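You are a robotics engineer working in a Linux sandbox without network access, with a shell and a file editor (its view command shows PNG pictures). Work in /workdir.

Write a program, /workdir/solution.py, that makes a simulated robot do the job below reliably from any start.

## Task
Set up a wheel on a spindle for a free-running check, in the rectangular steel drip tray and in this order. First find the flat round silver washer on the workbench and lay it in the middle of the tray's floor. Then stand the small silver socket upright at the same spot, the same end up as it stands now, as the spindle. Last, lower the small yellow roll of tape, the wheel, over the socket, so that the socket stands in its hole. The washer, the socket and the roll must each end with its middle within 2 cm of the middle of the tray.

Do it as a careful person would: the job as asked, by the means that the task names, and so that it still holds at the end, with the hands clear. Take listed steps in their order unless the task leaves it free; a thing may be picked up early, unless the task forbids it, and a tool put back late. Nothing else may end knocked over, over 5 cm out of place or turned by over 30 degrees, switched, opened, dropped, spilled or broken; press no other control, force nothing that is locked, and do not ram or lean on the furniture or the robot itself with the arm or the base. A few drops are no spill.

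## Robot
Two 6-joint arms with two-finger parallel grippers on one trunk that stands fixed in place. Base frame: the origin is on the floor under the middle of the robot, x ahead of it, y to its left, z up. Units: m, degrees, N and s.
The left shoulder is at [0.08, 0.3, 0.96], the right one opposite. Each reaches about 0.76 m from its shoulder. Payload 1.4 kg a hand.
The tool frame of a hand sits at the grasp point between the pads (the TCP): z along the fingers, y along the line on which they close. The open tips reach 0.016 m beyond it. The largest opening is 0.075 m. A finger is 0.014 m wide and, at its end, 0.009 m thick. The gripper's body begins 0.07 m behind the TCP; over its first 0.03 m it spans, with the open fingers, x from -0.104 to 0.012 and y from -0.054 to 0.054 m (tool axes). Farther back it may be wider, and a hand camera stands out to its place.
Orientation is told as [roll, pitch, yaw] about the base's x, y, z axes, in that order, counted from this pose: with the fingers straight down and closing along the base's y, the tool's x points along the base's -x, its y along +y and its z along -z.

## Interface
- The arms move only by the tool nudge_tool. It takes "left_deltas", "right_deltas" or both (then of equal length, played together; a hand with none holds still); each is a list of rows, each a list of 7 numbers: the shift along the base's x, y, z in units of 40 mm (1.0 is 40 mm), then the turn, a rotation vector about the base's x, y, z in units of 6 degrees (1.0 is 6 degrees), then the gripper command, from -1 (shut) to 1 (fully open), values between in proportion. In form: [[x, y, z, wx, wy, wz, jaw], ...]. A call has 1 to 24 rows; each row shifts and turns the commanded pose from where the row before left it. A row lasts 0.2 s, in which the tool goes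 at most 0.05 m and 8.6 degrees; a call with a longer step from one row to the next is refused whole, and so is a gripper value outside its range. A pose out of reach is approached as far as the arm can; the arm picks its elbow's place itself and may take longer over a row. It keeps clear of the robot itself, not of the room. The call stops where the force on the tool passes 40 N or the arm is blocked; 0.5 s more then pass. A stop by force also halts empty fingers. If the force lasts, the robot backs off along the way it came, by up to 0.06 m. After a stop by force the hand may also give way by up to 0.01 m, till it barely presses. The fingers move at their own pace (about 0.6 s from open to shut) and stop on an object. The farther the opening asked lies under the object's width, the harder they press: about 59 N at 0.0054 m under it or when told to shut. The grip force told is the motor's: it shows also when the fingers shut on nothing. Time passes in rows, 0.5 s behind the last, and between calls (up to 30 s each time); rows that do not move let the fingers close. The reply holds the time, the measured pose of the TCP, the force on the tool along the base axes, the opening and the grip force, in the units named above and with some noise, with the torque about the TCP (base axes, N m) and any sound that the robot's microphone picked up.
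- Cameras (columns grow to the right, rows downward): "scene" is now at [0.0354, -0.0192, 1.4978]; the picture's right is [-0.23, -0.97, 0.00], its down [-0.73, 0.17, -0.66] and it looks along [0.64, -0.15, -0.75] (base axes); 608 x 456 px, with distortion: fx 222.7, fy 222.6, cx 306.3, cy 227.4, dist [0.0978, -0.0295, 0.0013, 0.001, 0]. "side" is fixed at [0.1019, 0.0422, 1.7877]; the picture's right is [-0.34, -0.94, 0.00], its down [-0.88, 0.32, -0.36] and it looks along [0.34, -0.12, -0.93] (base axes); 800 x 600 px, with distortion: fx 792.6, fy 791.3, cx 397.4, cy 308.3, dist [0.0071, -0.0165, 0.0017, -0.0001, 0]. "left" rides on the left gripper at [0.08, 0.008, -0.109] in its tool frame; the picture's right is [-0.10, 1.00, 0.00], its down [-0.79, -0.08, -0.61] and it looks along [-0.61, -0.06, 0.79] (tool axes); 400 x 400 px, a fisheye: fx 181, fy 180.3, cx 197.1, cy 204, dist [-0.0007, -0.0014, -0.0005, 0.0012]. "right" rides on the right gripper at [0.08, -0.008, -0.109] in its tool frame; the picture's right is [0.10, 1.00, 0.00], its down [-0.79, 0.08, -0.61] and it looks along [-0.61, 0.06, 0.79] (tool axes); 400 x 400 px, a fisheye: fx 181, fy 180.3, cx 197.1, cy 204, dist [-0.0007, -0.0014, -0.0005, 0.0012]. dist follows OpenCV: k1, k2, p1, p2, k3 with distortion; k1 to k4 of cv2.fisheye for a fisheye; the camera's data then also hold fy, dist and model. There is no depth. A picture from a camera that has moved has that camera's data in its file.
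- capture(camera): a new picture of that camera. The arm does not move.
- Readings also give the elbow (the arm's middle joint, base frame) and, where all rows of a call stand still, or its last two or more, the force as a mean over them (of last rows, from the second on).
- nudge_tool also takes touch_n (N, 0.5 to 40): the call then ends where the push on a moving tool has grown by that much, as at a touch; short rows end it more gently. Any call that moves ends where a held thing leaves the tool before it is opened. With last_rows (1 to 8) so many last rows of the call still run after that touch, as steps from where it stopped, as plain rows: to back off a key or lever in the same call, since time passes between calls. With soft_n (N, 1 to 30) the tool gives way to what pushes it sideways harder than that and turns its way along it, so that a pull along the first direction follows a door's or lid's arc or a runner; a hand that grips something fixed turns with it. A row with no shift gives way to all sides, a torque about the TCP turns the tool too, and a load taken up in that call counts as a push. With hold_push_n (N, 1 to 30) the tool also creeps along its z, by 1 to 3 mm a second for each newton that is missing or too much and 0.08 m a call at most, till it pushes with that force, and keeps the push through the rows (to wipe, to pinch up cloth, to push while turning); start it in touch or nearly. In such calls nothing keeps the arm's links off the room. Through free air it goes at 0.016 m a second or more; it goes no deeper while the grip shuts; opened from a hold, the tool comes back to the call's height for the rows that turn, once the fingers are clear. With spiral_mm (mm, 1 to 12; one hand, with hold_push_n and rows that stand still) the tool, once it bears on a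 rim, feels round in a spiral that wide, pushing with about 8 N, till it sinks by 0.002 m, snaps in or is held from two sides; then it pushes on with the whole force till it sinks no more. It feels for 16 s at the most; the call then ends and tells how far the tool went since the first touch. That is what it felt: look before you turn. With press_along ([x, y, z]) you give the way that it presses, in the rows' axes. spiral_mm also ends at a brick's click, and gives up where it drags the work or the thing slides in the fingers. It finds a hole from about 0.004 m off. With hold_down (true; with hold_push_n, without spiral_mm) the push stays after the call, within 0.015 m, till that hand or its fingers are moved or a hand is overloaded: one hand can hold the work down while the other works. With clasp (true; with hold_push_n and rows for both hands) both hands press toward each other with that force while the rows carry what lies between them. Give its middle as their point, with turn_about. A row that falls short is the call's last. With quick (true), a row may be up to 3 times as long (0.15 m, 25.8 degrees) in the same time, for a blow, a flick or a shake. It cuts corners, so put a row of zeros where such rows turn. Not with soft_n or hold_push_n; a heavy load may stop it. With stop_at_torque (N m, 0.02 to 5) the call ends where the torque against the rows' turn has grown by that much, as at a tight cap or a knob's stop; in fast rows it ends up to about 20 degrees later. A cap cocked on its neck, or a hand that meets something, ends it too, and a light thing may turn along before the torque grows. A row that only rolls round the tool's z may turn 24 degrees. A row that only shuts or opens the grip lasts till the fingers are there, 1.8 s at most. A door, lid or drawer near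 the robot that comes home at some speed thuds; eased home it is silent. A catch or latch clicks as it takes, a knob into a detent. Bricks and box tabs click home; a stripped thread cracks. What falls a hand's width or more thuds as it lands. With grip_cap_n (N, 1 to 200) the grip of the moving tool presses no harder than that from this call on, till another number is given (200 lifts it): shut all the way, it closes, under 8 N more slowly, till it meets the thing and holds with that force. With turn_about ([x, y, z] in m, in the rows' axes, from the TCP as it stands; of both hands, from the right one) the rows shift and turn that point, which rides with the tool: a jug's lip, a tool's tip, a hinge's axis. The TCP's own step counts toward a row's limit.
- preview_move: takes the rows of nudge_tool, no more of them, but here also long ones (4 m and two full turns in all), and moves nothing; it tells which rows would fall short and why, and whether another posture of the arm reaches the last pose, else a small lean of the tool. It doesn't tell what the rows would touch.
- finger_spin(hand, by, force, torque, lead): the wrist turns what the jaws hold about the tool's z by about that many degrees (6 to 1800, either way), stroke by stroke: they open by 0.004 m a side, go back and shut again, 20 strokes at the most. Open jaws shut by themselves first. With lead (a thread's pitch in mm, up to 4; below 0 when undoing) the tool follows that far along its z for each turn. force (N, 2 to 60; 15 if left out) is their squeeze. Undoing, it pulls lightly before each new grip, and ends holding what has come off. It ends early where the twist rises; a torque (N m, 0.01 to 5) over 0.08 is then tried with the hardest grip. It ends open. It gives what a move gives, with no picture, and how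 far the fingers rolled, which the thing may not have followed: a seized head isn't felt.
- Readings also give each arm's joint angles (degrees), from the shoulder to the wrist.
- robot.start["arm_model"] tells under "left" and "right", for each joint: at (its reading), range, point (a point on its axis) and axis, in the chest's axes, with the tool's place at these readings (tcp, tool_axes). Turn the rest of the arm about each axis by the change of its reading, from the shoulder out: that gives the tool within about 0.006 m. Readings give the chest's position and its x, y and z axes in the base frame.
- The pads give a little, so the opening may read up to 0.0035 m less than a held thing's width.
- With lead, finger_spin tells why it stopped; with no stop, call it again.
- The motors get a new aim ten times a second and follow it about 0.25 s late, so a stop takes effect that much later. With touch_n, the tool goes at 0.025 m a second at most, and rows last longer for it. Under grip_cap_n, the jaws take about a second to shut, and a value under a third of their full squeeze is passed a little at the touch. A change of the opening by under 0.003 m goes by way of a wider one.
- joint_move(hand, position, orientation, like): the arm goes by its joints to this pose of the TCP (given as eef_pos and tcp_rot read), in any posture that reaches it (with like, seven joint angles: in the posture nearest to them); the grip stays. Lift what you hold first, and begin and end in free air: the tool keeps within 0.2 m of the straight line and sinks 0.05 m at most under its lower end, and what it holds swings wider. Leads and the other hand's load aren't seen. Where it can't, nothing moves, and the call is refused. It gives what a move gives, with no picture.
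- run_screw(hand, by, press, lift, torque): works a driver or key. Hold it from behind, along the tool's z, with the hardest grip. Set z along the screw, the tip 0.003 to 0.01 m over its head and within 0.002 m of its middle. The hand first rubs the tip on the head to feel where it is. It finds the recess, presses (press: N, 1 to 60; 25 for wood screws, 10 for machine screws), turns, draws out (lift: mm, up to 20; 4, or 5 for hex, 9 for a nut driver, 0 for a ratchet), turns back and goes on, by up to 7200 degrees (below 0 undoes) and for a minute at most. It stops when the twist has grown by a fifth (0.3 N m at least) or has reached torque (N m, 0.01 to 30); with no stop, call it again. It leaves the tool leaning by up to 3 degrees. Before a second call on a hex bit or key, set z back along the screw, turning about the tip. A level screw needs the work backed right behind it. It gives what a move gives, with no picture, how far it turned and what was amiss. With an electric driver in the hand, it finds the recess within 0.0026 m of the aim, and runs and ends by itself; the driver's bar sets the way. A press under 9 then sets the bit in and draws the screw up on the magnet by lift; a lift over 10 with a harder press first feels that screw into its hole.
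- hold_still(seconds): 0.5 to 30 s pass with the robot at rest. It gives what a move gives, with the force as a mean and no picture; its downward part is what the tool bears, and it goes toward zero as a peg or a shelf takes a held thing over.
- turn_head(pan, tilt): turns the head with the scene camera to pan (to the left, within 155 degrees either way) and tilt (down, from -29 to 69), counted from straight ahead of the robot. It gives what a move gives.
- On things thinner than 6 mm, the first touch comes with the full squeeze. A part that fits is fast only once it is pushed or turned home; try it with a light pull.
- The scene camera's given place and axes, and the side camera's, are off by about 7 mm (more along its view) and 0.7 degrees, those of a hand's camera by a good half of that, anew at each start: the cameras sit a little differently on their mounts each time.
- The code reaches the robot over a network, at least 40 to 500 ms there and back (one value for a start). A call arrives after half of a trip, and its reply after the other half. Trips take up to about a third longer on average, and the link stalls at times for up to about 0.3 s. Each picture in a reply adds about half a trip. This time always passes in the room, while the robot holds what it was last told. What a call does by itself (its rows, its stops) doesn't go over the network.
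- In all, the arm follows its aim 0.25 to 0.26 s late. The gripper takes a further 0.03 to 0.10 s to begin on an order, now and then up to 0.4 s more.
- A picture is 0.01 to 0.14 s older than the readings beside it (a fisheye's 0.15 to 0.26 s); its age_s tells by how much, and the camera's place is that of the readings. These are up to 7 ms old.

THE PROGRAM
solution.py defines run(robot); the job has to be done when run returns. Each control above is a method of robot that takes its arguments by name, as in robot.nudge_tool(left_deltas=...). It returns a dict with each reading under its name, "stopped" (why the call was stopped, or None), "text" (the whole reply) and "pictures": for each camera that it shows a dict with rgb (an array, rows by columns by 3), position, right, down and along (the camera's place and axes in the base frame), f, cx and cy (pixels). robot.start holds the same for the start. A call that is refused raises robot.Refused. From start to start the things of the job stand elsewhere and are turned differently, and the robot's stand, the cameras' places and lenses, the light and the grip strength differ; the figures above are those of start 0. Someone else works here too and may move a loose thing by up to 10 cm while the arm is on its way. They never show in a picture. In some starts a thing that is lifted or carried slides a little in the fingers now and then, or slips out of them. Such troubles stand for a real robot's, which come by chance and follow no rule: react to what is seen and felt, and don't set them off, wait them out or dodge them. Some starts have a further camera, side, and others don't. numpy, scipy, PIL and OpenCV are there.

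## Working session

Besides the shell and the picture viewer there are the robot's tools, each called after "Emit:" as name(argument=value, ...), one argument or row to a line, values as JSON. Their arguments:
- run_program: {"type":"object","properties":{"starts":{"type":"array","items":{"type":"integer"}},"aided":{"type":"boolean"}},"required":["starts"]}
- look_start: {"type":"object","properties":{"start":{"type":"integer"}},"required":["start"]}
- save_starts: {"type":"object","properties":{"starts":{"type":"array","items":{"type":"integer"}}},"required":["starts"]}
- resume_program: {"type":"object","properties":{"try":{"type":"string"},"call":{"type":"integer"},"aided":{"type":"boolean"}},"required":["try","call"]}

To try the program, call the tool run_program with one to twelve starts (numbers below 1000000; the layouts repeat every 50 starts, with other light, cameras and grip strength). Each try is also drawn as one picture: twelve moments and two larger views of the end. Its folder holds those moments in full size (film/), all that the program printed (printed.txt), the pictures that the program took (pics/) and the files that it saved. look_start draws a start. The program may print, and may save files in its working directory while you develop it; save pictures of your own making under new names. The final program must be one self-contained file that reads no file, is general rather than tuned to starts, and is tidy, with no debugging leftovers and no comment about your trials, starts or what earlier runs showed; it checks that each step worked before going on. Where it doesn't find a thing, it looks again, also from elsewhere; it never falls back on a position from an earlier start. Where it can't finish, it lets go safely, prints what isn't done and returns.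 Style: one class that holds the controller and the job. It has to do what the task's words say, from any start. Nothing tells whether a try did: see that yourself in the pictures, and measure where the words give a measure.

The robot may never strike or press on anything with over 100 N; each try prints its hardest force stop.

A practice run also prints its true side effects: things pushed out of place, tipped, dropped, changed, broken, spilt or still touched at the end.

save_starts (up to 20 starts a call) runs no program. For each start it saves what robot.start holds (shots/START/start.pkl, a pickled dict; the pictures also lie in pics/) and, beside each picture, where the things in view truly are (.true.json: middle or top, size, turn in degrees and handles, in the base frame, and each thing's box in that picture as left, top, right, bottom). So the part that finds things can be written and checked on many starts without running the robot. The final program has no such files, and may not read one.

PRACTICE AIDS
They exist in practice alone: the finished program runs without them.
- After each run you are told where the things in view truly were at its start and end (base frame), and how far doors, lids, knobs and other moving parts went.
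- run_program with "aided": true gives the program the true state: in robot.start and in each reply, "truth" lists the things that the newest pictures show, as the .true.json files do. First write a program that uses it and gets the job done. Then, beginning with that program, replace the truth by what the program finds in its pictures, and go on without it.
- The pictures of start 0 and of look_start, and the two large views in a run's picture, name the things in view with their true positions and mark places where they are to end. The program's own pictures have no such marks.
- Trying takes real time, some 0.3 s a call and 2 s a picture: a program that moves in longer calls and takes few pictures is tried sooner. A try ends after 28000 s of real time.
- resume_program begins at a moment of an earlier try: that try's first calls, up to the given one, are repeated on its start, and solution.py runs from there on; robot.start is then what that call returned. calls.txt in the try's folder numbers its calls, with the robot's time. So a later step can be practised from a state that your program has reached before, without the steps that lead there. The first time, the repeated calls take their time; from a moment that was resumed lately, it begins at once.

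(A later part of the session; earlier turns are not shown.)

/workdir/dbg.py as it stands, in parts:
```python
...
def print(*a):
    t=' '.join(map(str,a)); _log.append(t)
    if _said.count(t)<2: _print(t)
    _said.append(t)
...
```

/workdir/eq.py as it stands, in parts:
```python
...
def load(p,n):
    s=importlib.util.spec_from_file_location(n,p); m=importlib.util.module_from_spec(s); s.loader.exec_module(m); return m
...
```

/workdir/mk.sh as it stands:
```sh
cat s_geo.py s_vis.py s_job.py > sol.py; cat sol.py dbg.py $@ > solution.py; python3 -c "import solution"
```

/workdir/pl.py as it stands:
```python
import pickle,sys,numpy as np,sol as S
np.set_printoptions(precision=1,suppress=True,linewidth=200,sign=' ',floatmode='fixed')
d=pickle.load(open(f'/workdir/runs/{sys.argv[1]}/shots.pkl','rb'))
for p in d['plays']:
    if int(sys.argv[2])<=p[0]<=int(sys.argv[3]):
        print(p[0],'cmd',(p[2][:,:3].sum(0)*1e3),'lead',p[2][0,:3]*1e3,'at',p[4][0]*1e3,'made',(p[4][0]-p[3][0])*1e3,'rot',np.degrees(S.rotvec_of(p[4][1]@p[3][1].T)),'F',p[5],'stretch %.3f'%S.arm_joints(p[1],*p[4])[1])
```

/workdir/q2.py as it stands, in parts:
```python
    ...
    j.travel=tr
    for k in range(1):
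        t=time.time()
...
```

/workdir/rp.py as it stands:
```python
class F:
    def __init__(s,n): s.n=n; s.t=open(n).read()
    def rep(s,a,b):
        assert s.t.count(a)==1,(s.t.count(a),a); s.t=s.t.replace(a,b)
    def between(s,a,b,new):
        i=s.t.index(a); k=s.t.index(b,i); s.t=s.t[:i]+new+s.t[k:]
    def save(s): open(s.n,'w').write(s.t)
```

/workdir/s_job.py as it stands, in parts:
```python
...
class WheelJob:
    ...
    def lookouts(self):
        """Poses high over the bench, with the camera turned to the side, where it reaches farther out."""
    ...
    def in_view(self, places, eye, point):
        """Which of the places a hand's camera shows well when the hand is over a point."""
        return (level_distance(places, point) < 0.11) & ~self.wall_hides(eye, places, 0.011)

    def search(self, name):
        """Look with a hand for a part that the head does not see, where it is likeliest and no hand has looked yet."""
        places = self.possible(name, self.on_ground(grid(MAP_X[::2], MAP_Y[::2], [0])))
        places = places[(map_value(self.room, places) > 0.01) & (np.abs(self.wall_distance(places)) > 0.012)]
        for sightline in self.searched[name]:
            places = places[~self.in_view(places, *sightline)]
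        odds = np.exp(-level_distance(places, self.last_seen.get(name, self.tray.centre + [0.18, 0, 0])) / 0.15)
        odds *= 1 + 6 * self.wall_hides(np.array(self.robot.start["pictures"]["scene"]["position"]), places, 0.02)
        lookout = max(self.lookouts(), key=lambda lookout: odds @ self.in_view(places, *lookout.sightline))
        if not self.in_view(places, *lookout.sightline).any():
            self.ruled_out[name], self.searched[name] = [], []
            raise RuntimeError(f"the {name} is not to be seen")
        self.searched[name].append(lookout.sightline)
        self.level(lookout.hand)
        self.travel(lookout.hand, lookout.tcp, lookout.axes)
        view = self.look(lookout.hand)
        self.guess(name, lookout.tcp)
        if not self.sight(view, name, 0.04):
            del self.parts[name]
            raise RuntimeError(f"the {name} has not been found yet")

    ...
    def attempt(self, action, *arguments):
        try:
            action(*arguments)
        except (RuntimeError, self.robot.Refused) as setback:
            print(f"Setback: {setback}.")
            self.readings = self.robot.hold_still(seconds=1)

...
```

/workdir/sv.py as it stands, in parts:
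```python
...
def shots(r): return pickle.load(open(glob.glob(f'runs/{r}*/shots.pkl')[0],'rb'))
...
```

Emit:
run_program(
  starts=[628,631,632,633,634,635,636,637,638,639,600,669],
  aided=true,
)

```text
start 628: the program ran to its end; ended at 180 s after 100 calls; force stops 0; side effects: none; picture: runs/039_start628/film.png
truly, at the start (base frame, m): washer middle [0.594, -0.278, 0.851], turned 78.0 degrees; drip tray top [0.475, 0.0, 0.854], turned -73.0 degrees; socket middle [0.544, 0.294, 0.864], turned 103.0 degrees; insulating tape middle [0.445, 0.243, 0.859], turned -121.0 degrees; filter bowl middle [0.69, 0.325, 0.91], turned -90.0 degrees; scouring pad middle [0.695, -0.305, 0.855]; drip tray middle [0.475, 0.0, 0.875], turned -73.0 degrees; sponge middle [0.69, 0.47, 0.866]; metal sleeve middle [0.69, -0.085, 0.905], turned -78.0 degrees; metal sleeve middle [0.75, -0.175, 0.905], turned -88.0 degrees; filter bowl middle [0.8, 0.34, 0.91], turned -90.0 degrees; filter housing middle [0.755, 0.115, 0.995], turned -86.0 degrees; dust cap middle [0.72, -0.58, 0.858], turned -90.0 degrees
truly, at the end (base frame, m): washer middle [0.479, -0.004, 0.855], turned 99.0 degrees; drip tray top [0.475, 0.0, 0.854], turned -73.0 degrees; socket middle [0.48, -0.003, 0.871], turned 69.0 degrees; insulating tape middle [0.478, -0.003, 0.863], turned -158.0 degrees
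truly, parts that move: sander trigger turns from 0 (shut) to 6 (open) degrees: -0 at the start, -0 to -0 on the way, -0 at the end
The wheel is on its spindle.

start 631: the program ran to its end; ended at 240 s after 139 calls; force stops 0; side effects: none; picture: runs/039_start631/film.png
truly, at the start (base frame, m): washer middle [0.451, -0.331, 0.851], turned -83.0 degrees; drip tray top [0.521, -0.153, 0.854], turned -89.0 degrees; socket middle [0.63, 0.123, 0.864], turned 143.0 degrees; insulating tape middle [0.523, 0.101, 0.859], turned -160.0 degrees; filter bowl middle [0.74, 0.275, 0.91], turned -90.0 degrees; sponge middle [0.74, 0.42, 0.866]
truly, at the end (base frame, m): washer middle [0.524, -0.153, 0.855], turned 4.0 degrees; drip tray top [0.521, -0.153, 0.854], turned -89.0 degrees; socket middle [0.522, -0.155, 0.871], turned 106.0 degrees; insulating tape middle [0.529, -0.154, 0.863], turned 175.0 degrees
The wheel is on its spindle.

start 632: the program ran to its end; ended at 346 s after 193 calls; force stops 0; side effects: none; picture: runs/039_start632/film.png
truly, at the start (base frame, m): washer middle [0.605, -0.334, 0.851], turned -133.0 degrees; drip tray top [0.47, -0.059, 0.854], turned 96.0 degrees; socket middle [0.599, 0.2, 0.864], turned -49.0 degrees; insulating tape middle [0.444, 0.167, 0.859], turned -156.0 degrees; filter bowl middle [0.69, 0.325, 0.91], turned -90.0 degrees; sponge middle [0.69, 0.47, 0.866]; drip tray middle [0.47, -0.059, 0.875], turned 96.0 degrees; dust cap middle [0.72, -0.58, 0.858], turned -90.0 degrees; filter housing middle [0.755, 0.115, 0.995], turned -86.0 degrees; filter bowl middle [0.8, 0.34, 0.91], turned -90.0 degrees; scouring pad middle [0.695, -0.305, 0.855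]
truly, at the end (base frame, m): washer middle [0.477, -0.067, 0.855], turned -102.0 degrees; drip tray top [0.47, -0.059, 0.854], turned 96.0 degrees; socket middle [0.473, -0.063, 0.871], turned 50.0 degrees; insulating tape middle [0.475, -0.064, 0.863], turned -146.0 degrees
truly, parts that move: sander trigger turns from 0 (shut) to 6 (open) degrees: -0 at the start, -0 to -0 on the way, -0 at the end
Setback: the washer is no longer where it was.
The wheel is on its spindle.

start 633: the program ran to its end; ended at 250 s after 129 calls; force stops 0; side effects: none; picture: runs/039_start633/film.png
truly, at the start (base frame, m): washer middle [0.443, -0.232, 0.851], turned 44.0 degrees; drip tray top [0.536, -0.01, 0.854], turned 90.0 degrees; socket middle [0.621, 0.316, 0.864], turned 129.0 degrees; insulating tape middle [0.548, 0.246, 0.859], turned -143.0 degrees; drip tray middle [0.536, -0.01, 0.875], turned 90.0 degrees; filter bowl middle [0.74, 0.325, 0.91], turned -90.0 degrees; scouring pad middle [0.745, -0.305, 0.855]; sponge middle [0.74, 0.47, 0.866]; metal sleeve middle [0.74, -0.085, 0.905], turned -78.0 degrees; metal sleeve middle [0.8, -0.175, 0.905], turned -88.0 degrees
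truly, at the end (base frame, m): washer middle [0.537, -0.015, 0.855], turned 87.0 degrees; drip tray top [0.536, -0.01, 0.854], turned 90.0 degrees; socket middle [0.538, -0.015, 0.871], turned 107.0 degrees; insulating tape middle [0.542, -0.016, 0.863], turned -147.0 degrees
Setback: the washer is no longer where it was.
The wheel is on its spindle.

start 634: the program ran to its end; ended at 212 s after 123 calls; force stops 0; side effects: none; picture: runs/039_start634/film.png
truly, at the start (base frame, m): washer middle [0.531, -0.299, 0.851], turned -117.0 degrees; drip tray top [0.454, -0.095, 0.854], turned 103.0 degrees; socket middle [0.603, 0.213, 0.864], turned 128.0 degrees; insulating tape middle [0.393, 0.248, 0.859], turned -79.0 degrees; drip tray middle [0.454, -0.095, 0.875], turned 103.0 degrees; filter bowl middle [0.69, 0.325, 0.91], turned -90.0 degrees; scouring pad middle [0.695, -0.305, 0.855]; sponge middle [0.69, 0.47, 0.866]; metal sleeve middle [0.69, -0.085, 0.905], turned -78.0 degrees
truly, at the end (base frame, m): washer middle [0.458, -0.097, 0.855], turned 162.0 degrees; drip tray top [0.454, -0.095, 0.854], turned 103.0 degrees; socket middle [0.462, -0.101, 0.871], turned 114.0 degrees; insulating tape middle [0.461, -0.101, 0.863], turned -120.0 degrees
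truly, parts that move: sander trigger turns from 0 (shut) to 6 (open) degrees: -0 at the start, -0 to -0 on the way, -0 at the end
Setback: the right arm stopped in row 7 (right hand): the held thing left the tool; the commanded pose is now the measured one.
The wheel is on its spindle.

start 635: the program ran to its end; ended at 217 s after 121 calls; force stops 0; side effects: none; picture: runs/039_start635/film.png
truly, at the start (base frame, m): washer middle [0.517, -0.3, 0.851], turned -49.0 degrees; drip tray top [0.473, -0.054, 0.854], turned 98.0 degrees; socket middle [0.541, 0.174, 0.864], turned -179.0 degrees; insulating tape middle [0.424, 0.257, 0.859], turned -111.0 degrees; dust cap middle [0.72, -0.53, 0.858], turned -90.0 degrees; filter bowl middle [0.69, 0.375, 0.91], turned -90.0 degrees; drip tray middle [0.473, -0.054, 0.875], turned 98.0 degrees; sponge middle [0.69, 0.52, 0.866]
truly, at the end (base frame, m): washer middle [0.478, -0.057, 0.855], turned -15.0 degrees; drip tray top [0.473, -0.054, 0.854], turned 98.0 degrees; socket middle [0.479, -0.061, 0.871], turned 138.0 degrees; insulating tape middle [0.478, -0.062, 0.863], turned -147.0 degrees
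truly, parts that move: sander trigger turns from 0 (shut) to 6 (open) degrees: -0 at the start, -0 to -0 on the way, -0 at the end
Setback: the tape is no longer where it was.
The wheel is on its spindle.

start 636: the program ran to its end; ended at 217 s after 139 calls; force stops 0; side effects: none; picture: runs/039_start636/film.png
truly, at the start (base frame, m): washer middle [0.443, -0.255, 0.851], turned 172.0 degrees; drip tray top [0.524, -0.038, 0.854], turned 109.0 degrees; socket middle [0.538, 0.304, 0.864], turned 15.0 degrees; insulating tape middle [0.44, 0.191, 0.859], turned 82.0 degrees; drip tray middle [0.524, -0.038, 0.875], turned 109.0 degrees; filter bowl middle [0.74, 0.375, 0.91], turned -90.0 degrees; scouring pad middle [0.745, -0.255, 0.855]; sponge middle [0.74, 0.52, 0.866]; filter housing middle [0.805, 0.165, 0.995], turned -86.0 degrees; metal sleeve middle [0.74, -0.035, 0.905], turned -78.0 degrees; dust cap middle [0.77, -0.53, 0.858], turned -90.0 degrees; metal sleeve middle [0.8, -0.125, 0.905], turned -88.0 degrees
truly, at the end (base frame, m): washer middle [0.53, -0.042, 0.855], turned -163.0 degrees; drip tray top [0.524, -0.038, 0.854], turned 109.0 degrees; socket middle [0.527, -0.044, 0.871], turned 11.0 degrees; insulating tape middle [0.524, -0.041, 0.863], turned 80.0 degrees
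Setback: the right arm stopped in row 9 (right hand): the held thing left the tool; the commanded pose is now the measured one.
The wheel is on its spindle.

start 637: the program ran to its end; ended at 251 s after 131 calls; force stops 0; side effects: none; picture: runs/039_start637/film.png
truly, at the start (base frame, m): washer middle [0.473, -0.393, 0.851], turned 65.0 degrees; drip tray top [0.473, -0.145, 0.854], turned -97.0 degrees; socket middle [0.509, 0.15, 0.864], turned 33.0 degrees; insulating tape middle [0.572, 0.11, 0.859], turned -79.0 degrees; filter bowl middle [0.69, 0.275, 0.91], turned -90.0 degrees; sponge middle [0.69, 0.42, 0.866]; filter bowl middle [0.8, 0.29, 0.91], turned -90.0 degrees; dust cap middle [0.72, -0.63, 0.858], turned -90.0 degrees; filter housing middle [0.755, 0.065, 0.995], turned -86.0 degrees; steel parts dish middle [0.75, 0.56, 0.871], turned -90.0 degrees; scouring pad middle [0.695, -0.355, 0.855]; drip tray middle [0.473, -0.145, 0.875], turned -97.0 degrees
truly, at the end (base frame, m): washer middle [0.477, -0.149, 0.855], turned 95.0 degrees; drip tray top [0.473, -0.145, 0.854], turned -97.0 degrees; socket middle [0.48, -0.151, 0.871], turned 34.0 degrees; insulating tape middle [0.478, -0.15, 0.863], turned -138.0 degrees
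truly, parts that move: sander trigger turns from 0 (shut) to 6 (open) degrees: -0 at the start, -0 to -0 on the way, -0 at the end
The wheel is on its spindle.

start 638: the program ran to its end; ended at 162 s after 107 calls; force stops 0; side effects: none; picture: runs/039_start638/film.png
truly, at the start (base frame, m): washer middle [0.591, -0.398, 0.851], turned 37.0 degrees; drip tray top [0.475, -0.129, 0.854], turned -78.0 degrees; socket middle [0.425, 0.148, 0.864], turned 84.0 degrees; insulating tape middle [0.43, 0.255, 0.859], turned -144.0 degrees; filter bowl middle [0.69, 0.275, 0.91], turned -90.0 degrees; sponge middle [0.69, 0.42, 0.866]; dust cap middle [0.72, -0.63, 0.858], turned -90.0 degrees; scouring pad middle [0.695, -0.355, 0.855]
truly, at the end (base frame, m): washer middle [0.48, -0.129, 0.855], turned 38.0 degrees; drip tray top [0.475, -0.129, 0.854], turned -78.0 degrees; socket middle [0.478, -0.13, 0.871], turned 55.0 degrees; insulating tape middle [0.476, -0.13, 0.863], turned -152.0 degrees
truly, parts that move: sander trigger turns from 0 (shut) to 6 (open) degrees: -0 at the start, -0 to -0 on the way, -0 at the end
The wheel is on its spindle.

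start 639: the program ran to its end; ended at 181 s after 118 calls; force stops 0; side effects: none; picture: runs/039_start639/film.png
truly, at the start (base frame, m): washer middle [0.443, -0.295, 0.851], turned 38.0 degrees; drip tray top [0.538, -0.023, 0.854], turned 104.0 degrees; socket middle [0.649, 0.195, 0.864], turned 113.0 degrees; insulating tape middle [0.503, 0.239, 0.859], turned -164.0 degrees; filter bowl middle [0.74, 0.325, 0.91], turned -90.0 degrees; drip tray middle [0.538, -0.023, 0.875], turned 104.0 degrees; sponge middle [0.74, 0.47, 0.866]; dust cap middle [0.77, -0.58, 0.858], turned -90.0 degrees; filter housing middle [0.805, 0.115, 0.995], turned -86.0 degrees
truly, at the end (base frame, m): washer middle [0.539, -0.025, 0.855], turned 75.0 degrees; drip tray top [0.538, -0.023, 0.854], turned 104.0 degrees; socket middle [0.537, -0.025, 0.871], turned 116.0 degrees; insulating tape middle [0.539, -0.024, 0.863], turned -161.0 degrees
The wheel is on its spindle.

start 600: the program ran to its end; ended at 192 s after 125 calls; force stops 0; side effects: none; picture: runs/039_start600/film.png
truly, at the start (base frame, m): washer middle [0.5, -0.319, 0.851], turned 8.0 degrees; drip tray top [0.472, -0.105, 0.854], turned 83.0 degrees; socket middle [0.573, 0.161, 0.864], turned 10.0 degrees; insulating tape middle [0.457, 0.182, 0.859], turned -55.0 degrees; drip tray middle [0.472, -0.105, 0.875], turned 83.0 degrees; sponge middle [0.69, 0.37, 0.866]; filter bowl middle [0.69, 0.225, 0.91], turned -90.0 degrees; nut middle [0.742, 0.49, 0.868], turned -50.0 degrees; metal sleeve middle [0.69, -0.185, 0.905], turned -78.0 degrees; scouring pad middle [0.695, -0.405, 0.855]; filter bowl middle [0.8, 0.24, 0.91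], turned -90.0 degrees; steel parts dish middle [0.75, 0.51, 0.871], turned -90.0 degrees; nut middle [0.742, 0.528, 0.868], turned -90.0 degrees; nut middle [0.762, 0.509, 0.868], turned -70.0 degrees; metal sleeve middle [0.75, -0.275, 0.905], turned -88.0 degrees
truly, at the end (base frame, m): washer middle [0.473, -0.107, 0.855], turned 68.0 degrees; drip tray top [0.472, -0.105, 0.854], turned 83.0 degrees; socket middle [0.478, -0.108, 0.871], turned 40.0 degrees; insulating tape middle [0.479, -0.107, 0.863], turned -63.0 degrees
truly, parts that move: sander trigger turns from 0 (shut) to 6 (open) degrees: -0 at the start, -0 to -0 on the way, -0 at the end; tare key slides from 0 (shut) to 2 (open) mm: -0 at the start, -0 to -0 on the way, -0 at the end
Setback: the washer is no longer where it was.
The wheel is on its spindle.

start 669: the program ran to its end; ended at 169 s after 102 calls; force stops 0; side effects: none; picture: runs/039_start669/film.png
truly, at the start (base frame, m): washer middle [0.454, -0.307, 0.851], turned -64.0 degrees; drip tray top [0.436, -0.038, 0.854], turned -97.0 degrees; socket middle [0.525, 0.231, 0.864], turned 67.0 degrees; insulating tape middle [0.363, 0.233, 0.859], turned -174.0 degrees; filter bowl middle [0.64, 0.325, 0.91], turned -90.0 degrees; scouring pad middle [0.645, -0.305, 0.855]; drip tray middle [0.436, -0.038, 0.875], turned -97.0 degrees; sponge middle [0.64, 0.47, 0.866]; metal sleeve middle [0.64, -0.085, 0.905], turned -78.0 degrees; metal sleeve middle [0.7, -0.175, 0.905], turned -88.0 degrees; filter bowl middle [0.75, 0.34, 0.91], turned -90.0 degrees; filter housing middle [0.705, 0.115, 0.995], turned -86.0 degrees; dust cap middle [0.67, -0.58, 0.858], turned -90.0 degrees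; metal sleeve middle [0.755, -0.09, 0.905], turned -98.0 degrees; steel parts dish middle [0.7, 0.61, 0.871], turned -90.0 degrees; belt sander middle [0.769, -0.382, 0.868], turned -90.0 degrees
truly, at the end (base frame, m): washer middle [0.436, -0.043, 0.855], turned -28.0 degrees; drip tray top [0.436, -0.038, 0.854], turned -97.0 degrees; socket middle [0.438, -0.042, 0.871], turned 31.0 degrees; insulating tape middle [0.436, -0.042, 0.863], turned 154.0 degrees; sponge middle [0.64, 0.47, 0.866]; dust cap middle [0.67, -0.58, 0.858], turned -90.0 degrees
truly, parts that move: sander trigger turns from 0 (shut) to 6 (open) degrees: -0 at the start, -0 to -0 on the way, -0 at the end
The wheel is on its spindle.
```

```bash
cd /workdir && mkdir -p old/v9 && cp s_*.py dbg.py sol.py old/v9/; grep -E "route|Setback|r0.015|r0.04|shut|survey|True" runs/039_start632/log.txt | sed -E 's/ +/ /g; s/\[ /[/g' | cut -c1-125 | head -60
```

```text
[6] survey tray [475.7 -54.1 850.0] 95.1
[6] route washer right cost 2.5 head/lean 6/40 21/32 tray
[8] route washer right cost 2.5 head/lean 6/40 21/32 tray
[12] washer r0.04 q 0.66 [609.8 -335.6 851.2] err [3.6 -4.3 0.2] tilt 0
Setback: the washer is no longer where it was.
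[16] route washer right cost 3.7 head/lean -14/44 21/32 tray
[20] washer r0.04 q 0.02 0.77 [598.0 -416.8 851.2] err [12.0 -10.8 0.2] tilt 0
[20] route washer right cost 1.5 head/lean -12/36 21/28 tray
[23] washer r0.04 q 0.83 [599.2 -414.6 851.2] err [13.1 -8.7 0.2] tilt 0
[35] sink True at [-0.6 0.8 1.1] short [1.8 -0.8 1.7]
[46] sink True at [0.1 0.2 1.2] short [0.5 1.4 -0.1 2.7]
[48] shut: w 22.9 F 11.8
[50] route washer right cost 0.5 head/lean - 21/28 tray
[64] washer r0.015 q 0.72 [475.2 -55.1 855.2] err [0.6 1.0 0.2] tilt 0
[64] route socket left cost 2.7 head/lean -10/36 -10/36 tray
[67] route socket left cost 2.6 head/lean -10/36 -10/36 tray
[70] socket r0.04 q 0.36 0.34 0.32 0.36 0.37 0.32 [609.6 209.8 864.0] err [0.8 7.0 0.0] tilt 0
[82] shut: w 18.1 F 26.4
[84] route socket left cost 1.1 head/lean - -10/36 tray
[86] washer r0.015 q 0.45 [477.3 -56.3 855.2] err [2.6 -0.2 0.2] tilt 0
[93] sink True at [0.3 0.8 14.9] short [2.2 7.5]
[96] socket r0.015 q 0.13 0.09 0.08 0.19 0.25 0.42 [452.7 -32.5 863.0] LYING 152 (0.02) err [-1.3 1.3 1.0] tilt 90
[96] route socket left cost 29.4 head/lean -28/52 65/-32 RELAY [420.0 270.0 864.0]
[99] socket r0.04 q 0.19 0.21 0.38 0.18 0.21 0.38 [454.9 -33.7 863.0] LYING 152 (0.08) err [0.9 0.0 1.0] tilt 90
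[109] sink True at [2.6 -1.6 0.4] short [-1.4 -2.1 -1.3 1.8]
[111] shut: w 18.3 F 27.5
[113] route socket left cost 19.8 head/lean - 65/-32 RELAY [420.0 270.0 864.0]
[129] sink True at [0.6 0.5 -7.0] short [-0.6 -1.9 -2.3 -2.0 0.8 2.6]
[132] socket r0.015 q 0.67 [421.3 271.6 864.0] err [-4.6 0.9 0.0] tilt 0
[132] route socket left cost 1.0 head/lean -4/28 -40/28 tray
[135] tape r0.04 q 0.68 [454.7 170.9 859.5] err [1.4 -1.4 0.5] tilt 0
[135] socket r0.04 q 0.62 [423.2 272.7 864.0] err [-2.7 1.9 0.0] tilt 0
[144] shut: w 18.5 F 28.1
[146] route socket left cost 1.5 head/lean - -40/28 tray
[148] washer r0.015 q 0.46 [479.1 -59.7 855.2] err [-2.4 1.5 0.2] tilt 0
[159] sink True at [1.5 -0.8 -2.9] short [0.0 -1.0 -4.0 1.1 2.0]
[162] socket r0.015 q 0.50 [479.0 -59.6 870.5] err [0.4 -1.5 -0.5] tilt 0
[162] route tape left cost 1.9 head/lean -18/36 -11/36 tray
[165] tape r0.04 q 0.66 [452.9 173.5 859.5] err [-0.4 1.3 0.5] tilt 0
[173] shut: w 59.5 F 28.4
[175] route tape left cost 1.4 head/lean - -11/36 tray
[177] socket r0.015 q 0.38 0.37 0.26 [481.1 -58.7 870.5] err [2.5 -0.5 -0.5] tilt 0
[188] sink True at [1.7 -1.9 0.8] short [-3.4 -1.5 -2.3 -1.9 -0.2 3.0]
[191] tape r0.015 q 0.64 [483.0 -58.3 863.5] err [2.4 0.9 0.5] tilt 0
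```

```bash
cd /workdir && awk -F'[][]' '$2+0>=70 && $2+0<=96' runs/039_start632/log.txt | sed -E 's/ +/ /g; s/\[ /[/g' | cut -c1-150; python3 pl.py 039_start632 87 95; grep -h "sink True" -B1 runs/0{24,25,26,27,35,36,37,38,39}_*/log.txt | grep -c "sink True"; python3 - <<'E'
import glob,re,numpy as np
for d in sorted(glob.glob('runs/0[23]*_start*/log.txt')):
    if int(d[5:8])<20: continue
    L=open(d).read().split('\n')
    for i,l in enumerate(L):
        m=re.search(r'held q.* err \[(.*)\] tilt (\d+)',l)
        if m and any('route socket' in x for x in [y for y in L[:i] if 'route' in y][-1:]):
            e=np.array(m[1].split(),float)
            if (abs(e[2])>5 or np.hypot(*e[:2])>7 or 8<int(m[2])<70) and 'sink' in L[i+1]: print(d[5:17],e,m[2],'|',re.sub(' +',' ',L[i+1][6:40]),'|',re.sub(' +',' ',' '.join(L[i+2:i+4]))[-40:])
E
```

```text
[70] #14 l [596.2 202.9 961.7] b [4.3 11.5 -4.3] tw [-0.6 3.7 2.0] w 38.0 tray 0.88 0.38 
[70] socket r0.04 q 0.36 0.34 0.32 0.36 0.37 0.32 [609.6 209.8 864.0] err [0.8 7.0 0.0] tilt 0
[75] #15 l [605.1 212.0 908.4] b [4.1 12.3 -7.1] tw [-0.6 3.5 1.9] w 38.0 tray 0.74 0.30 
[75] socket follow q 0.40 0.40 [609.5 209.8 864.0] err [0.7 7.0 0.0] tilt 0
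[80] sink False at [-1.5 0.2 -1.6] short [-2.7 -0.9 -1.5 -3.3]
[81] #16 l [602.5 210.9 871.8] b [4.1 12.3 -8.3] tw [-0.6 3.5 1.9] w 38.0 
[81] socket follow q 0.38 0.38 [610.2 207.0 864.0] err [1.4 4.2 0.0] tilt 0
[82] shut: w 18.1 F 26.4
[84] #17 l [605.9 210.8 953.1] b [5.2 11.6 -6.6] tw [-0.5 3.6 1.7] w 15.7 tray 0.87 0.35 
[84] held q off [-2.4 10.9] err [3.2 5.7 16.6] tilt 2
[84] route socket left cost 1.1 head/lean - -10/36 tray
[86] #18 l [468.7 -53.7 956.7] b [8.8 16.4 -10.5] tw [-2.0 2.0 3.5] w 16.0 tray 0.88 0.84 
[86] held q off [-2.4 10.9] err [5.4 -1.1 16.5] tilt 6
[86] washer r0.015 q 0.45 [477.3 -56.3 855.2] err [2.6 -0.2 0.2] tilt 0
[88] #19 l [467.2 -52.7 900.5] b [7.8 16.1 -11.1] tw [-2.0 2.1 3.6] w 16.0 tray 0.87 0.79 
[88] held q off [-2.4 10.9] err [6.7 -0.1 15.0] tilt 4
[93] sink True at [0.3 0.8 14.9] short [2.2 7.5]
[96] #20 l [471.3 -58.4 969.0] b [8.3 15.5 -10.7] tw [-2.0 2.0 3.5] w 38.0 tray 0.87 0.87 
[96] socket r0.015 q 0.13 0.09 0.08 0.19 0.25 0.42 [452.7 -32.5 863.0] LYING 152 (0.02) err [-1.3 1.3 1.0] tilt 90
[96] put done q 0.13 0.09 0.08 0.19 0.25 0.42
[96] route socket left cost 29.4 head/lean -28/52 65/-32 RELAY [420.0 270.0 864.0]
87 cmd [  0.7   1.0 -54.3] lead [ 1.6  1.0 -1.5] at [459.4 -68.8 911.6] made [ -0.5   1.3 -55.6] rot [-1.1  1.9  1.0] F [-0.1, -1.4, 0.7] stretch 0.458
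89 cmd [ 1.3 -1.4 11.9] lead [ 0.7 -0.4  8.4] at [459.8 -70.3 913.0] made [ 0.4 -1.5  1.4] rot [-0.6 -0.0  0.2] F [3.1, -5.1, -0.7] stretch 0.458
90 cmd [-1.5  0.4 -9.0] lead [-0.4 -0.4  0.0] at [458.9 -70.6 906.2] made [-0.9 -0.3 -6.8] rot [-0.2 -0.3 -0.0] F [4.4, -4.7, -0.2] stretch 0.453
91 cmd [ -0.9   1.9 -18.4] lead [-0.7  0.8 -9.8] at [460.4 -73.0 905.1] made [ 1.5 -2.4 -1.1] rot [-0.8 -0.7 -0.2] F [2.8, -4.1, 4.1] stretch 0.451
92 cmd [-2.8  0.5 -8.0] lead [-2.8  0.5 -8.0] at [463.9 -76.8 905.5] made [ 3.5 -3.8  0.4] rot [-1.4 -1.6  0.0] F [3.7, -4.9, 4.9] stretch 0.447
93 cmd [ 4.3 -0.8 12.5] lead [ 4.3 -0.8 12.5] at [459.0 -68.7 904.0] made [-4.9  8.1 -1.5] rot [ 1.9  1.9 -0.0] F [-5.6, 6.5, -1.7] stretch 0.449
94 cmd [ 0.0  0.0  0.0] lead [ 0.0  0.0  0.0] at [459.1 -68.8 904.1] made [ 0.1 -0.1  0.1] rot [-0.1  0.1  0.0] F [-2.8, 2.8, 0.2] stretch 0.449
95 cmd [ 2.6 -2.7 77.5] lead [ 2.6 -2.7 17.5] at [463.0 -73.9 979.7] made [ 3.9 -5.1 75.6] rot [-1.2 -1.2 -0.1] F [-4.0, 4.7, -3.2] stretch 0.480
404
020_start25/ [-5.7  3.9  8. ] 1 |  sink True at [-0.0 1.8 7.0] sh | -6.2 868.0] err [ 5.3 -1.2 -2.0] tilt 15
020_start25/ [ 3.7 -3.   1.5] 14 |  sink True at [ 0.6 -0.8 1.5] sh | 2 5.3 870.5] err [ 0.9 -0.8 -0.5] tilt 0
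020_start26/ [ 2.9 -1.   9.1] 2 |  sink True at [-3.7 3.4 7.6] sh | w [-3.1 -0.8 1.2] w 38.0 tray 0.90 0.85 
020_start26/ [-6.3 -3.1  7.2] 11 |  sink True at [-0.3 1.3 4.7] sh | -327.1 864.0] err [-1.1 -0.8 0.0] tilt 0
020_start28/ [-7.3 -1.5  1. ] 5 |  sink True at [ 1.9 1.6 -0.2] sh | .4 7.9 870.5] err [ 1.8 2.2 -0.5] tilt 0
021_start35/ [ 2.3 16.  -4.2] 5 |  sink True at [-2.0 -4.1 -5.0] sh |  350.2 864.0] err [ 1.4 12.4 0.0] tilt 0
021_start39/ [ 4.4  4.1 16.2] 2 |  sink True at [ 14.2 0.1 16.7] | 3 298.7 864.0] err [-0.0 2.3 0.0] tilt 0
022_start22/ [  5.5 -24.9  -3.7] 87 |  sink True at [-0.6 -0.2 -5.3] sh |  -84 (0.65) err [ 7.2 -19.5 1.0] tilt 90
022_start26/ [-7.   1.9  5.1] 13 |  sink True at [ 5.7 -2.1 4.1] sh | -451.6 864.0] err [-2.6 -1.1 0.0] tilt 0
022_start26/ [0.4 0.7 5.1] 2 |  sink True at [ 4.0 1.7 4.1] sh |  -99.2 870.5] err [ 0.8 0.6 -0.5] tilt 0
022_start29/ [-13.   -3.6  16.7] 13 |  sink True at [ 0.6 0.0 12.5] |  -65.6 868.0] err [ 2.0 -2.2 0.0] tilt 0
023_start26/ [ 8.2  5.  -0.1] 14 |  sink True at [ 4.7 1.6 -1.0] sh | -106.3 870.5] err [ 0.1 0.8 -0.5] tilt 0
023_start35/ [-0.8 -0.   6. ] 5 |  sink True at [-0.3 1.5 5.5] sh | -361.9 864.0] err [ 0.4 -2.2 0.0] tilt 0
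023_start38/ [-1.8  2.1  1.8] 15 |  sink True at [ 3.9 3.1 -0.9] sh | -119.2 870.5] err [ 0.7 1.5 -0.5] tilt 0
024_start54/ [ 1.  -2.1  6. ] 1 |  sink True at [ 2.7 -1.7 4.5] sh | 118.7 870.5] err [ 0.9 -0.1 -0.5] tilt 0
024_start63/ [ 3.4 -0.4  8.7] 2 |  sink True at [ 3.4 -2.6 6.9] sh | -76.4 870.5] err [ 1.6 -0.0 -0.5] tilt 0
025_start89/ [ 7.   1.  -0.7] 1 |  sink True at [ 4.6 -2.6 -2.0] sh |  -38.2 870.5] err [ 0.6 0.4 -0.5] tilt 0
026_start114 [ 7.1 -2.6 -2. ] 0 |  sink True at [ 4.3 -3.3 -1.3] sh | 1.2 870.5] err [ 26.0 -16.2 8.5] tilt 90
026_start114 [ 7.3 11.6 16.4] 7 |  sink True at [-1.7 -3.2 16.8] sh | 7 233.2 864.0] err [ 4.6 4.6 0.0] tilt 0
026_start114 [13.2 -7.6 -2.1] 1 |  sink True at [ 3.2 -3.1 -1.3] sh | 106.0 868.0] err [ 0.4 -0.1 -1.0] tilt 9
026_start114 [-3.6  5.8 -1.3] 11 |  sink True at [ 0.4 0.0 0.1] sh |  -452.2 864.0] err [-2.2 3.1 0.0] tilt 0
026_start115 [-1.   0.4  6.6] 2 |  sink True at [-2.5 1.3 6.4] sh | -106.8 870.5] err [-2.1 1.6 -0.5] tilt 0
027_start100 [-0.2  0.4  5.9] 2 |  sink True at [ 2.2 -0.2 5.2] sh | 103.5 870.5] err [ 0.4 -0.2 -0.5] tilt 0
027_start126 [-2.2  0.5 12.4] 4 |  sink True at [ 1.0 -1.1 12.2] sh |  -93.9 870.5] err [ 1.1 0.2 -0.5] tilt 0
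028_start139 [10.6 -7.2 -1. ] 2 |  sink True at [ 7.0 -3.3 -1.6] sh | -450.3 864.0] err [ 6.5 -4.9 0.0] tilt 0
037_start511 [ 2.3 -2.6  7. ] 3 |  sink True at [ 1.2 -1.7 5.9] sh | -67.3 870.5] err [ 0.6 -0.5 -0.5] tilt 0
038_start614 [ 7.2 -1.9 -0.6] 1 |  sink True at [ 1.3 -2.0 -0.3] sh | -98.6 870.5] err [ 0.5 -0.7 -0.5] tilt 0
038_start618 [-1.   0.6  7.7] 1 |  sink True at [ 3.2 0.6 7.4] sh |  23.6 870.5] err [ 1.1 -0.1 -0.5] tilt 0
038_start619 [ 7.9  4.6 -2. ] 1 |  sink True at [-0.8 -0.9 -2.0] sh | -43.4 870.5] err [29.8 -0.6 8.5] tilt 90
038_start619 [-11.3   2.3   3.5] 3 |  sink True at [ 3.4 2.0 0.8] sh | 40.6 870.5] err [-36.0 -6.0 8.5] tilt 90
038_start620 [ 7.7  0.5 -3. ] 4 |  sink True at [ 3.8 2.4 -3.7] sh | -127.4 870.5] err [ 1.2 1.4 -0.5] tilt 0
039_start632 [ 6.7 -0.1 15. ] 4 |  sink True at [ 0.3 0.8 14.9] | NG 152 (0.02) err [-1.3 1.3 1.0] tilt 90
039_start632 [-4.9  4.5 -8.1] 7 |  sink True at [ 0.6 0.5 -7.0] sh | 3 271.6 864.0] err [-4.6 0.9 0.0] tilt 0
```

```bash
cd /workdir && cat > /tmp/e5.py <<'E'
from rp import F
j=F('s_job.py')
j.rep("""        lookout = max(self.lookouts(), key=lambda lookout: odds @ self.in_view(places, *lookout.sightline))
        if not self.in_view(places, *lookout.sightline).any():
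            self.ruled_out[name], self.searched[name] = [], []
            raise RuntimeError(f"the {name} is not to be seen")
""","""        useful = [each for each in self.lookouts() if self.in_view(places, *each.sightline).any()]
        if not useful:
            self.ruled_out[name], self.searched[name] = [], []
            raise RuntimeError(f"the {name} is not to be seen")
        lookout = max(useful, key=lambda each: odds @ self.in_view(places, *each.sightline))
""")
j.rep("except (RuntimeError, self.robot.Refused) as setback:","except (RuntimeError, ValueError, self.robot.Refused) as setback:")
j.save()
E
PYTHONPATH=. python3 /tmp/e5.py; sh mk.sh; sed -i 's/for k in range(1)/for k in range(3)/' q2.py; python3 q2.py 73 | head -8; awk 'length>120' sol.py | wc -l; grep -n "open(\|import\|print(" sol.py; grep -n "#" sol.py | grep -v "# ---"; cp sol.py solution.py; md5sum solution.py
```

```text
73 [ 0.511 -0.199  0.85 ] 89.0
0 right [ 0.648 -0.181  1.   ] [ 16.  44.  51.  45.  -3. -76.] 0.49
1 right [ 0.648 -0.419  1.   ] [ -6.  44.  51.  45.  -3. -76.] 0.49
2 right [ 0.501 -0.211  1.   ] [ 18.  21.  79.  57.  -2. -74.] 0.435
1.9063067436218262
 .  .  .  .  0  0  0  0  0  0  0  0  .  1  1  1  1
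 .  .  .  0  0  0  0  0  0  0  0  0  .  1  1  1  1
 .  .  .  0  0  0  0  0  0  0  0  0  .  1  1  1  1
0
7:from functools import partial
8:from types import SimpleNamespace
10:import cv2
11:import numpy as np
12:from scipy.spatial.transform import Rotation
1318:            print(f"Setback: {setback}.")
1331:        print(f"Not done. Not in place: {', '.join(left)}." if left else "The wheel is on its spindle.")
16:# The work. Parts are listed in the order in which they go into the tray. The fingers open `spare`
17:# wider than a part and pinch it `grip` over its middle, to within `aim` and with `squeeze` newtons.
18:# It is set down with a tilt of about `slant` at most, within `leeway` of its place.
33:# The robot. Shapes are in the tool frame, with a finger's y counted from its pad.
36:JOINT_LIMITS = [1.45, 1.2, 1.9]  # of the wrist's three joints
759:        if angle_between(axes, self.pose(hand)[1]) > 2:  # the wrist cannot turn by way of the back
1079:        gripper = slice(-len(CAMERA_BALLS))  # only the camera may hang over a wall
1244:        if below == ["washer"]:  # it slides along under the socket
6e8b13f2d6080935f6a289d4909ea441  solution.py
```

Emit:
run_program(
  starts=[723,708,715,730],
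  aided=false,
)

```text
start 723: the program ran to its end; ended at 243 s after 161 calls; force stops 0; side effects: none; picture: runs/040_start723/film.png
truly, at the start (base frame, m): washer middle [0.647, -0.294, 0.851], turned 143.0 degrees; drip tray top [0.498, -0.204, 0.854], turned -91.0 degrees; socket middle [0.552, 0.017, 0.864], turned 27.0 degrees; insulating tape middle [0.451, 0.287, 0.859], turned 58.0 degrees; drip tray middle [0.498, -0.204, 0.875], turned -91.0 degrees; filter bowl middle [0.74, 0.275, 0.91], turned -90.0 degrees; sponge middle [0.74, 0.42, 0.866]; scouring pad middle [0.745, -0.355, 0.855]
truly, at the end (base frame, m): washer middle [0.506, -0.202, 0.855], turned 143.0 degrees; drip tray top [0.498, -0.204, 0.854], turned -91.0 degrees; socket middle [0.507, -0.204, 0.871], turned 9.0 degrees; insulating tape middle [0.511, -0.203, 0.863], turned -11.0 degrees
truly, parts that move: sander trigger turns from 0 (shut) to 6 (open) degrees: -0 at the start, -0 to -0 on the way, -0 at the end
Setback: the right arm stopped in row 7 (right hand): the held thing left the tool; the commanded pose is now the measured one.
The wheel is on its spindle.

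start 708: the program ran to its end; ended at 260 s after 147 calls; force stops 0; side effects: none; picture: runs/040_start708/film.png
truly, at the start (base frame, m): washer middle [0.565, -0.204, 0.851], turned -72.0 degrees; drip tray top [0.594, 0.043, 0.854], turned -97.0 degrees; socket middle [0.748, 0.291, 0.864], turned -19.0 degrees; insulating tape middle [0.554, 0.27, 0.859], turned -22.0 degrees; drip tray middle [0.594, 0.043, 0.875], turned -97.0 degrees
truly, at the end (base frame, m): washer middle [0.597, 0.043, 0.855], turned -63.0 degrees; drip tray top [0.594, 0.043, 0.854], turned -97.0 degrees; socket middle [0.6, 0.044, 0.871], turned -5.0 degrees; insulating tape middle [0.603, 0.043, 0.863], turned -24.0 degrees
Setback: the right arm stopped in row 5 (right hand): the held thing left the tool; the commanded pose is now the measured one.
Setback: the left hand did not get where it was sent.
The wheel is on its spindle.

start 715: the program ran to its end; ended at 182 s after 118 calls; force stops 0; side effects: none; picture: runs/040_start715/film.png
truly, at the start (base frame, m): washer middle [0.444, -0.385, 0.851], turned 148.0 degrees; drip tray top [0.425, -0.095, 0.854], turned 178.0 degrees; socket middle [0.494, 0.28, 0.864], turned -59.0 degrees; insulating tape middle [0.501, 0.122, 0.859], turned -141.0 degrees; filter bowl middle [0.64, 0.325, 0.91], turned -90.0 degrees; sponge middle [0.64, 0.47, 0.866]; dust cap middle [0.67, -0.58, 0.858], turned -90.0 degrees; filter bowl middle [0.75, 0.34, 0.91], turned -90.0 degrees; filter housing middle [0.705, 0.115, 0.995], turned -86.0 degrees; drip tray middle [0.425, -0.095, 0.875], turned 178.0 degrees; scouring pad middle [0.645, -0.305, 0.855]; steel parts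 dish middle [0.7, 0.61, 0.871], turned -90.0 degrees
truly, at the end (base frame, m): washer middle [0.427, -0.099, 0.855], turned 163.0 degrees; drip tray top [0.425, -0.095, 0.854], turned 178.0 degrees; socket middle [0.427, -0.098, 0.871], turned -108.0 degrees; insulating tape middle [0.429, -0.102, 0.863], turned -173.0 degrees; sponge middle [0.64, 0.47, 0.866]; dust cap middle [0.67, -0.58, 0.858], turned -90.0 degrees
truly, parts that move: sander trigger turns from 0 (shut) to 6 (open) degrees: -0 at the start, -0 to -0 on the way, -0 at the end
Setback: the washer is no longer where it was.
The wheel is on its spindle.

start 730: the program ran to its end; ended at 250 s after 124 calls; force stops 0; side effects: none; picture: runs/040_start730/film.png
truly, at the start (base frame, m): washer middle [0.661, -0.37, 0.851], turned 154.0 degrees; drip tray top [0.54, -0.1, 0.854], turned -90.0 degrees; socket middle [0.645, 0.068, 0.864], turned -84.0 degrees; insulating tape middle [0.585, 0.244, 0.859], turned 165.0 degrees; filter bowl middle [0.74, 0.275, 0.91], turned -90.0 degrees; sponge middle [0.74, 0.42, 0.866]; drip tray middle [0.54, -0.1, 0.875], turned -90.0 degrees
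truly, at the end (base frame, m): washer middle [0.541, -0.102, 0.855], turned 164.0 degrees; drip tray top [0.54, -0.1, 0.854], turned -90.0 degrees; socket middle [0.545, -0.106, 0.871], turned -52.0 degrees; insulating tape middle [0.544, -0.105, 0.863], turned 140.0 degrees
truly, parts that move: sander trigger turns from 0 (shut) to 6 (open) degrees: -0 at the start, -0 to -0 on the way, -0 at the end; tare key slides from 0 (shut) to 2 (open) mm: -0 at the start, -0 to -0 on the way, -0 at the end
Setback: the tape is no longer where it was.
The wheel is on its spindle.
```

```bash
cd /workdir && cat > st2.py <<'E'
import glob,pickle,sys,numpy as np,sol as S
np.set_printoptions(precision=1,suppress=True,linewidth=200,sign=' ',floatmode='fixed')
rows=[]
for d in sorted(glob.glob('runs/*_start*')):
    if int(d[5:8]) not in eval(sys.argv[1]): continue
    try: sh=pickle.load(open(d+'/shots.pkl','rb'))['shots']
    except Exception: continue
    last={}; first=None; tr=None; socket_goal=None
    for s in sh:
        for t in s['truth'] or []:
            if t['name']=='drip tray' and 'top' in t: tr=np.array(t['top'][:2])
            elif 'centre' in t: last[t['name']]=np.array(t['centre'][:2])
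        if s['tag']=='put washer' and not s['before']['held']: first=last['washer']
    if tr is None: tr=last['drip tray']
    e=sh[-1]['after'] if 'after' in sh[-1] else sh[-1]['before']
    rows.append(np.r_[first-tr,last['washer']-tr,last['socket']-tr,last['insulating tape']-tr,last['insulating tape']-last['socket'],(e['parts']['socket'].middle-e['tray'].centre)[:2]-(last['socket']-tr)]*1e3)
R=np.array(rows); print(len(R),'washer laid | washer end | socket | tape | tape-socket | socket belief err'); print(R.mean(0)); print(R.std(0))
for k in range(0,10,2): print(np.percentile(np.hypot(R[:,k],R[:,k+1]),[50,90,97,100]))
E
python3 st2.py "[24,25,26,27,35,36,37,38,39]"
```

```text
95 washer laid | washer end | socket | tape | tape-socket | socket belief err
[-0.8 -0.7  2.6 -2.3  2.4 -2.1  3.7 -2.1  1.3 -0.0  0.8 -0.0]
[ 1.9  1.4  2.6  2.4  3.2  2.1  3.0  2.1  2.6  1.6  1.1  1.1]
[ 2.0  4.1  5.4  6.3]
[  4.2   7.2  10.0  11.7]
[  4.2   6.7   9.3  13.3]
[  5.1   8.4   9.3  10.0]
[ 2.2  5.1  7.1  8.1]
```

```bash
cd /workdir && ls runs/040_start708; grep -n "hold_still" runs/040_start708/calls.txt | cut -c1-200; head -c 600 runs/040_start708/calls.txt
```

```text
calls.txt
film
film.png
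pics
printed.txt
solution.py
24:24 51.6 s hold_still
77:77 141.5 s hold_still
1 1.8 s nudge_tool
2 5.2 s nudge_tool
3 7.0 s nudge_tool
4 10.3 s nudge_tool
5 11.7 s turn_head
6 11.9 s capture
7 22.6 s nudge_tool
8 24.0 s nudge_tool
9 24.3 s capture
10 28.2 s nudge_tool
11 30.8 s nudge_tool
12 31.1 s capture
13 34.4 s nudge_tool
14 34.8 s capture
15 37.9 s nudge_tool
16 39.4 s nudge_tool
17 40.8 s nudge_tool
18 42.0 s nudge_tool
19 43.2 s nudge_tool
20 44.2 s nudge_tool
21 44.5 s capture
22 47.5 s nudge_tool
23 49.9 s nudge_tool
24 51.6 s hold_still
25 52.8 s nudge_tool
26 53.1 s capture
27 56.5 s nudge_tool
28 56.8 s capture
29 59.7 s nudge_tool
30 60.0 s capture
31 62.3
```

```bash
cd /workdir && sed -n 60,84p runs/040_start708/calls.txt | tr '\n' ';'; sh mk.sh
```

```text
60 114.7 s nudge_tool;61 118.2 s nudge_tool;62 118.5 s capture;63 121.8 s nudge_tool;64 123.4 s nudge_tool;65 124.8 s nudge_tool;66 125.1 s capture;67 127.3 s nudge_tool;68 128.7 s nudge_tool;69 129.9 s nudge_tool;70 131.4 s nudge_tool;71 132.6 s nudge_tool;72 132.9 s capture;73 135.6 s nudge_tool;74 136.9 s nudge_tool;75 138.3 s nudge_tool;76 139.7 s nudge_tool;77 141.5 s hold_still;78 144.5 s nudge_tool;79 147.9 s nudge_tool;80 148.2 s capture;81 151.3 s nudge_tool;82 154.8 s nudge_tool;83 155.1 s capture;84 157.9 s nudge_tool;
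```

Emit:
run_program(
  starts=[708],
  aided=true,
)

```text
start 708: the program ran to its end; ended at 241 s after 132 calls; force stops 0; side effects: none; picture: runs/041_start708/film.png
truly, at the start (base frame, m): washer middle [0.565, -0.204, 0.851], turned -72.0 degrees; drip tray top [0.594, 0.043, 0.854], turned -97.0 degrees; socket middle [0.748, 0.291, 0.864], turned -19.0 degrees; insulating tape middle [0.554, 0.27, 0.859], turned -22.0 degrees; drip tray middle [0.594, 0.043, 0.875], turned -97.0 degrees
truly, at the end (base frame, m): washer middle [0.601, 0.042, 0.855], turned -63.0 degrees; drip tray top [0.594, 0.043, 0.854], turned -97.0 degrees; socket middle [0.603, 0.042, 0.871], turned -5.0 degrees; insulating tape middle [0.606, 0.041, 0.863], turned -28.0 degrees
Setback: the left hand did not get where it was sent.
The wheel is on its spindle.
```

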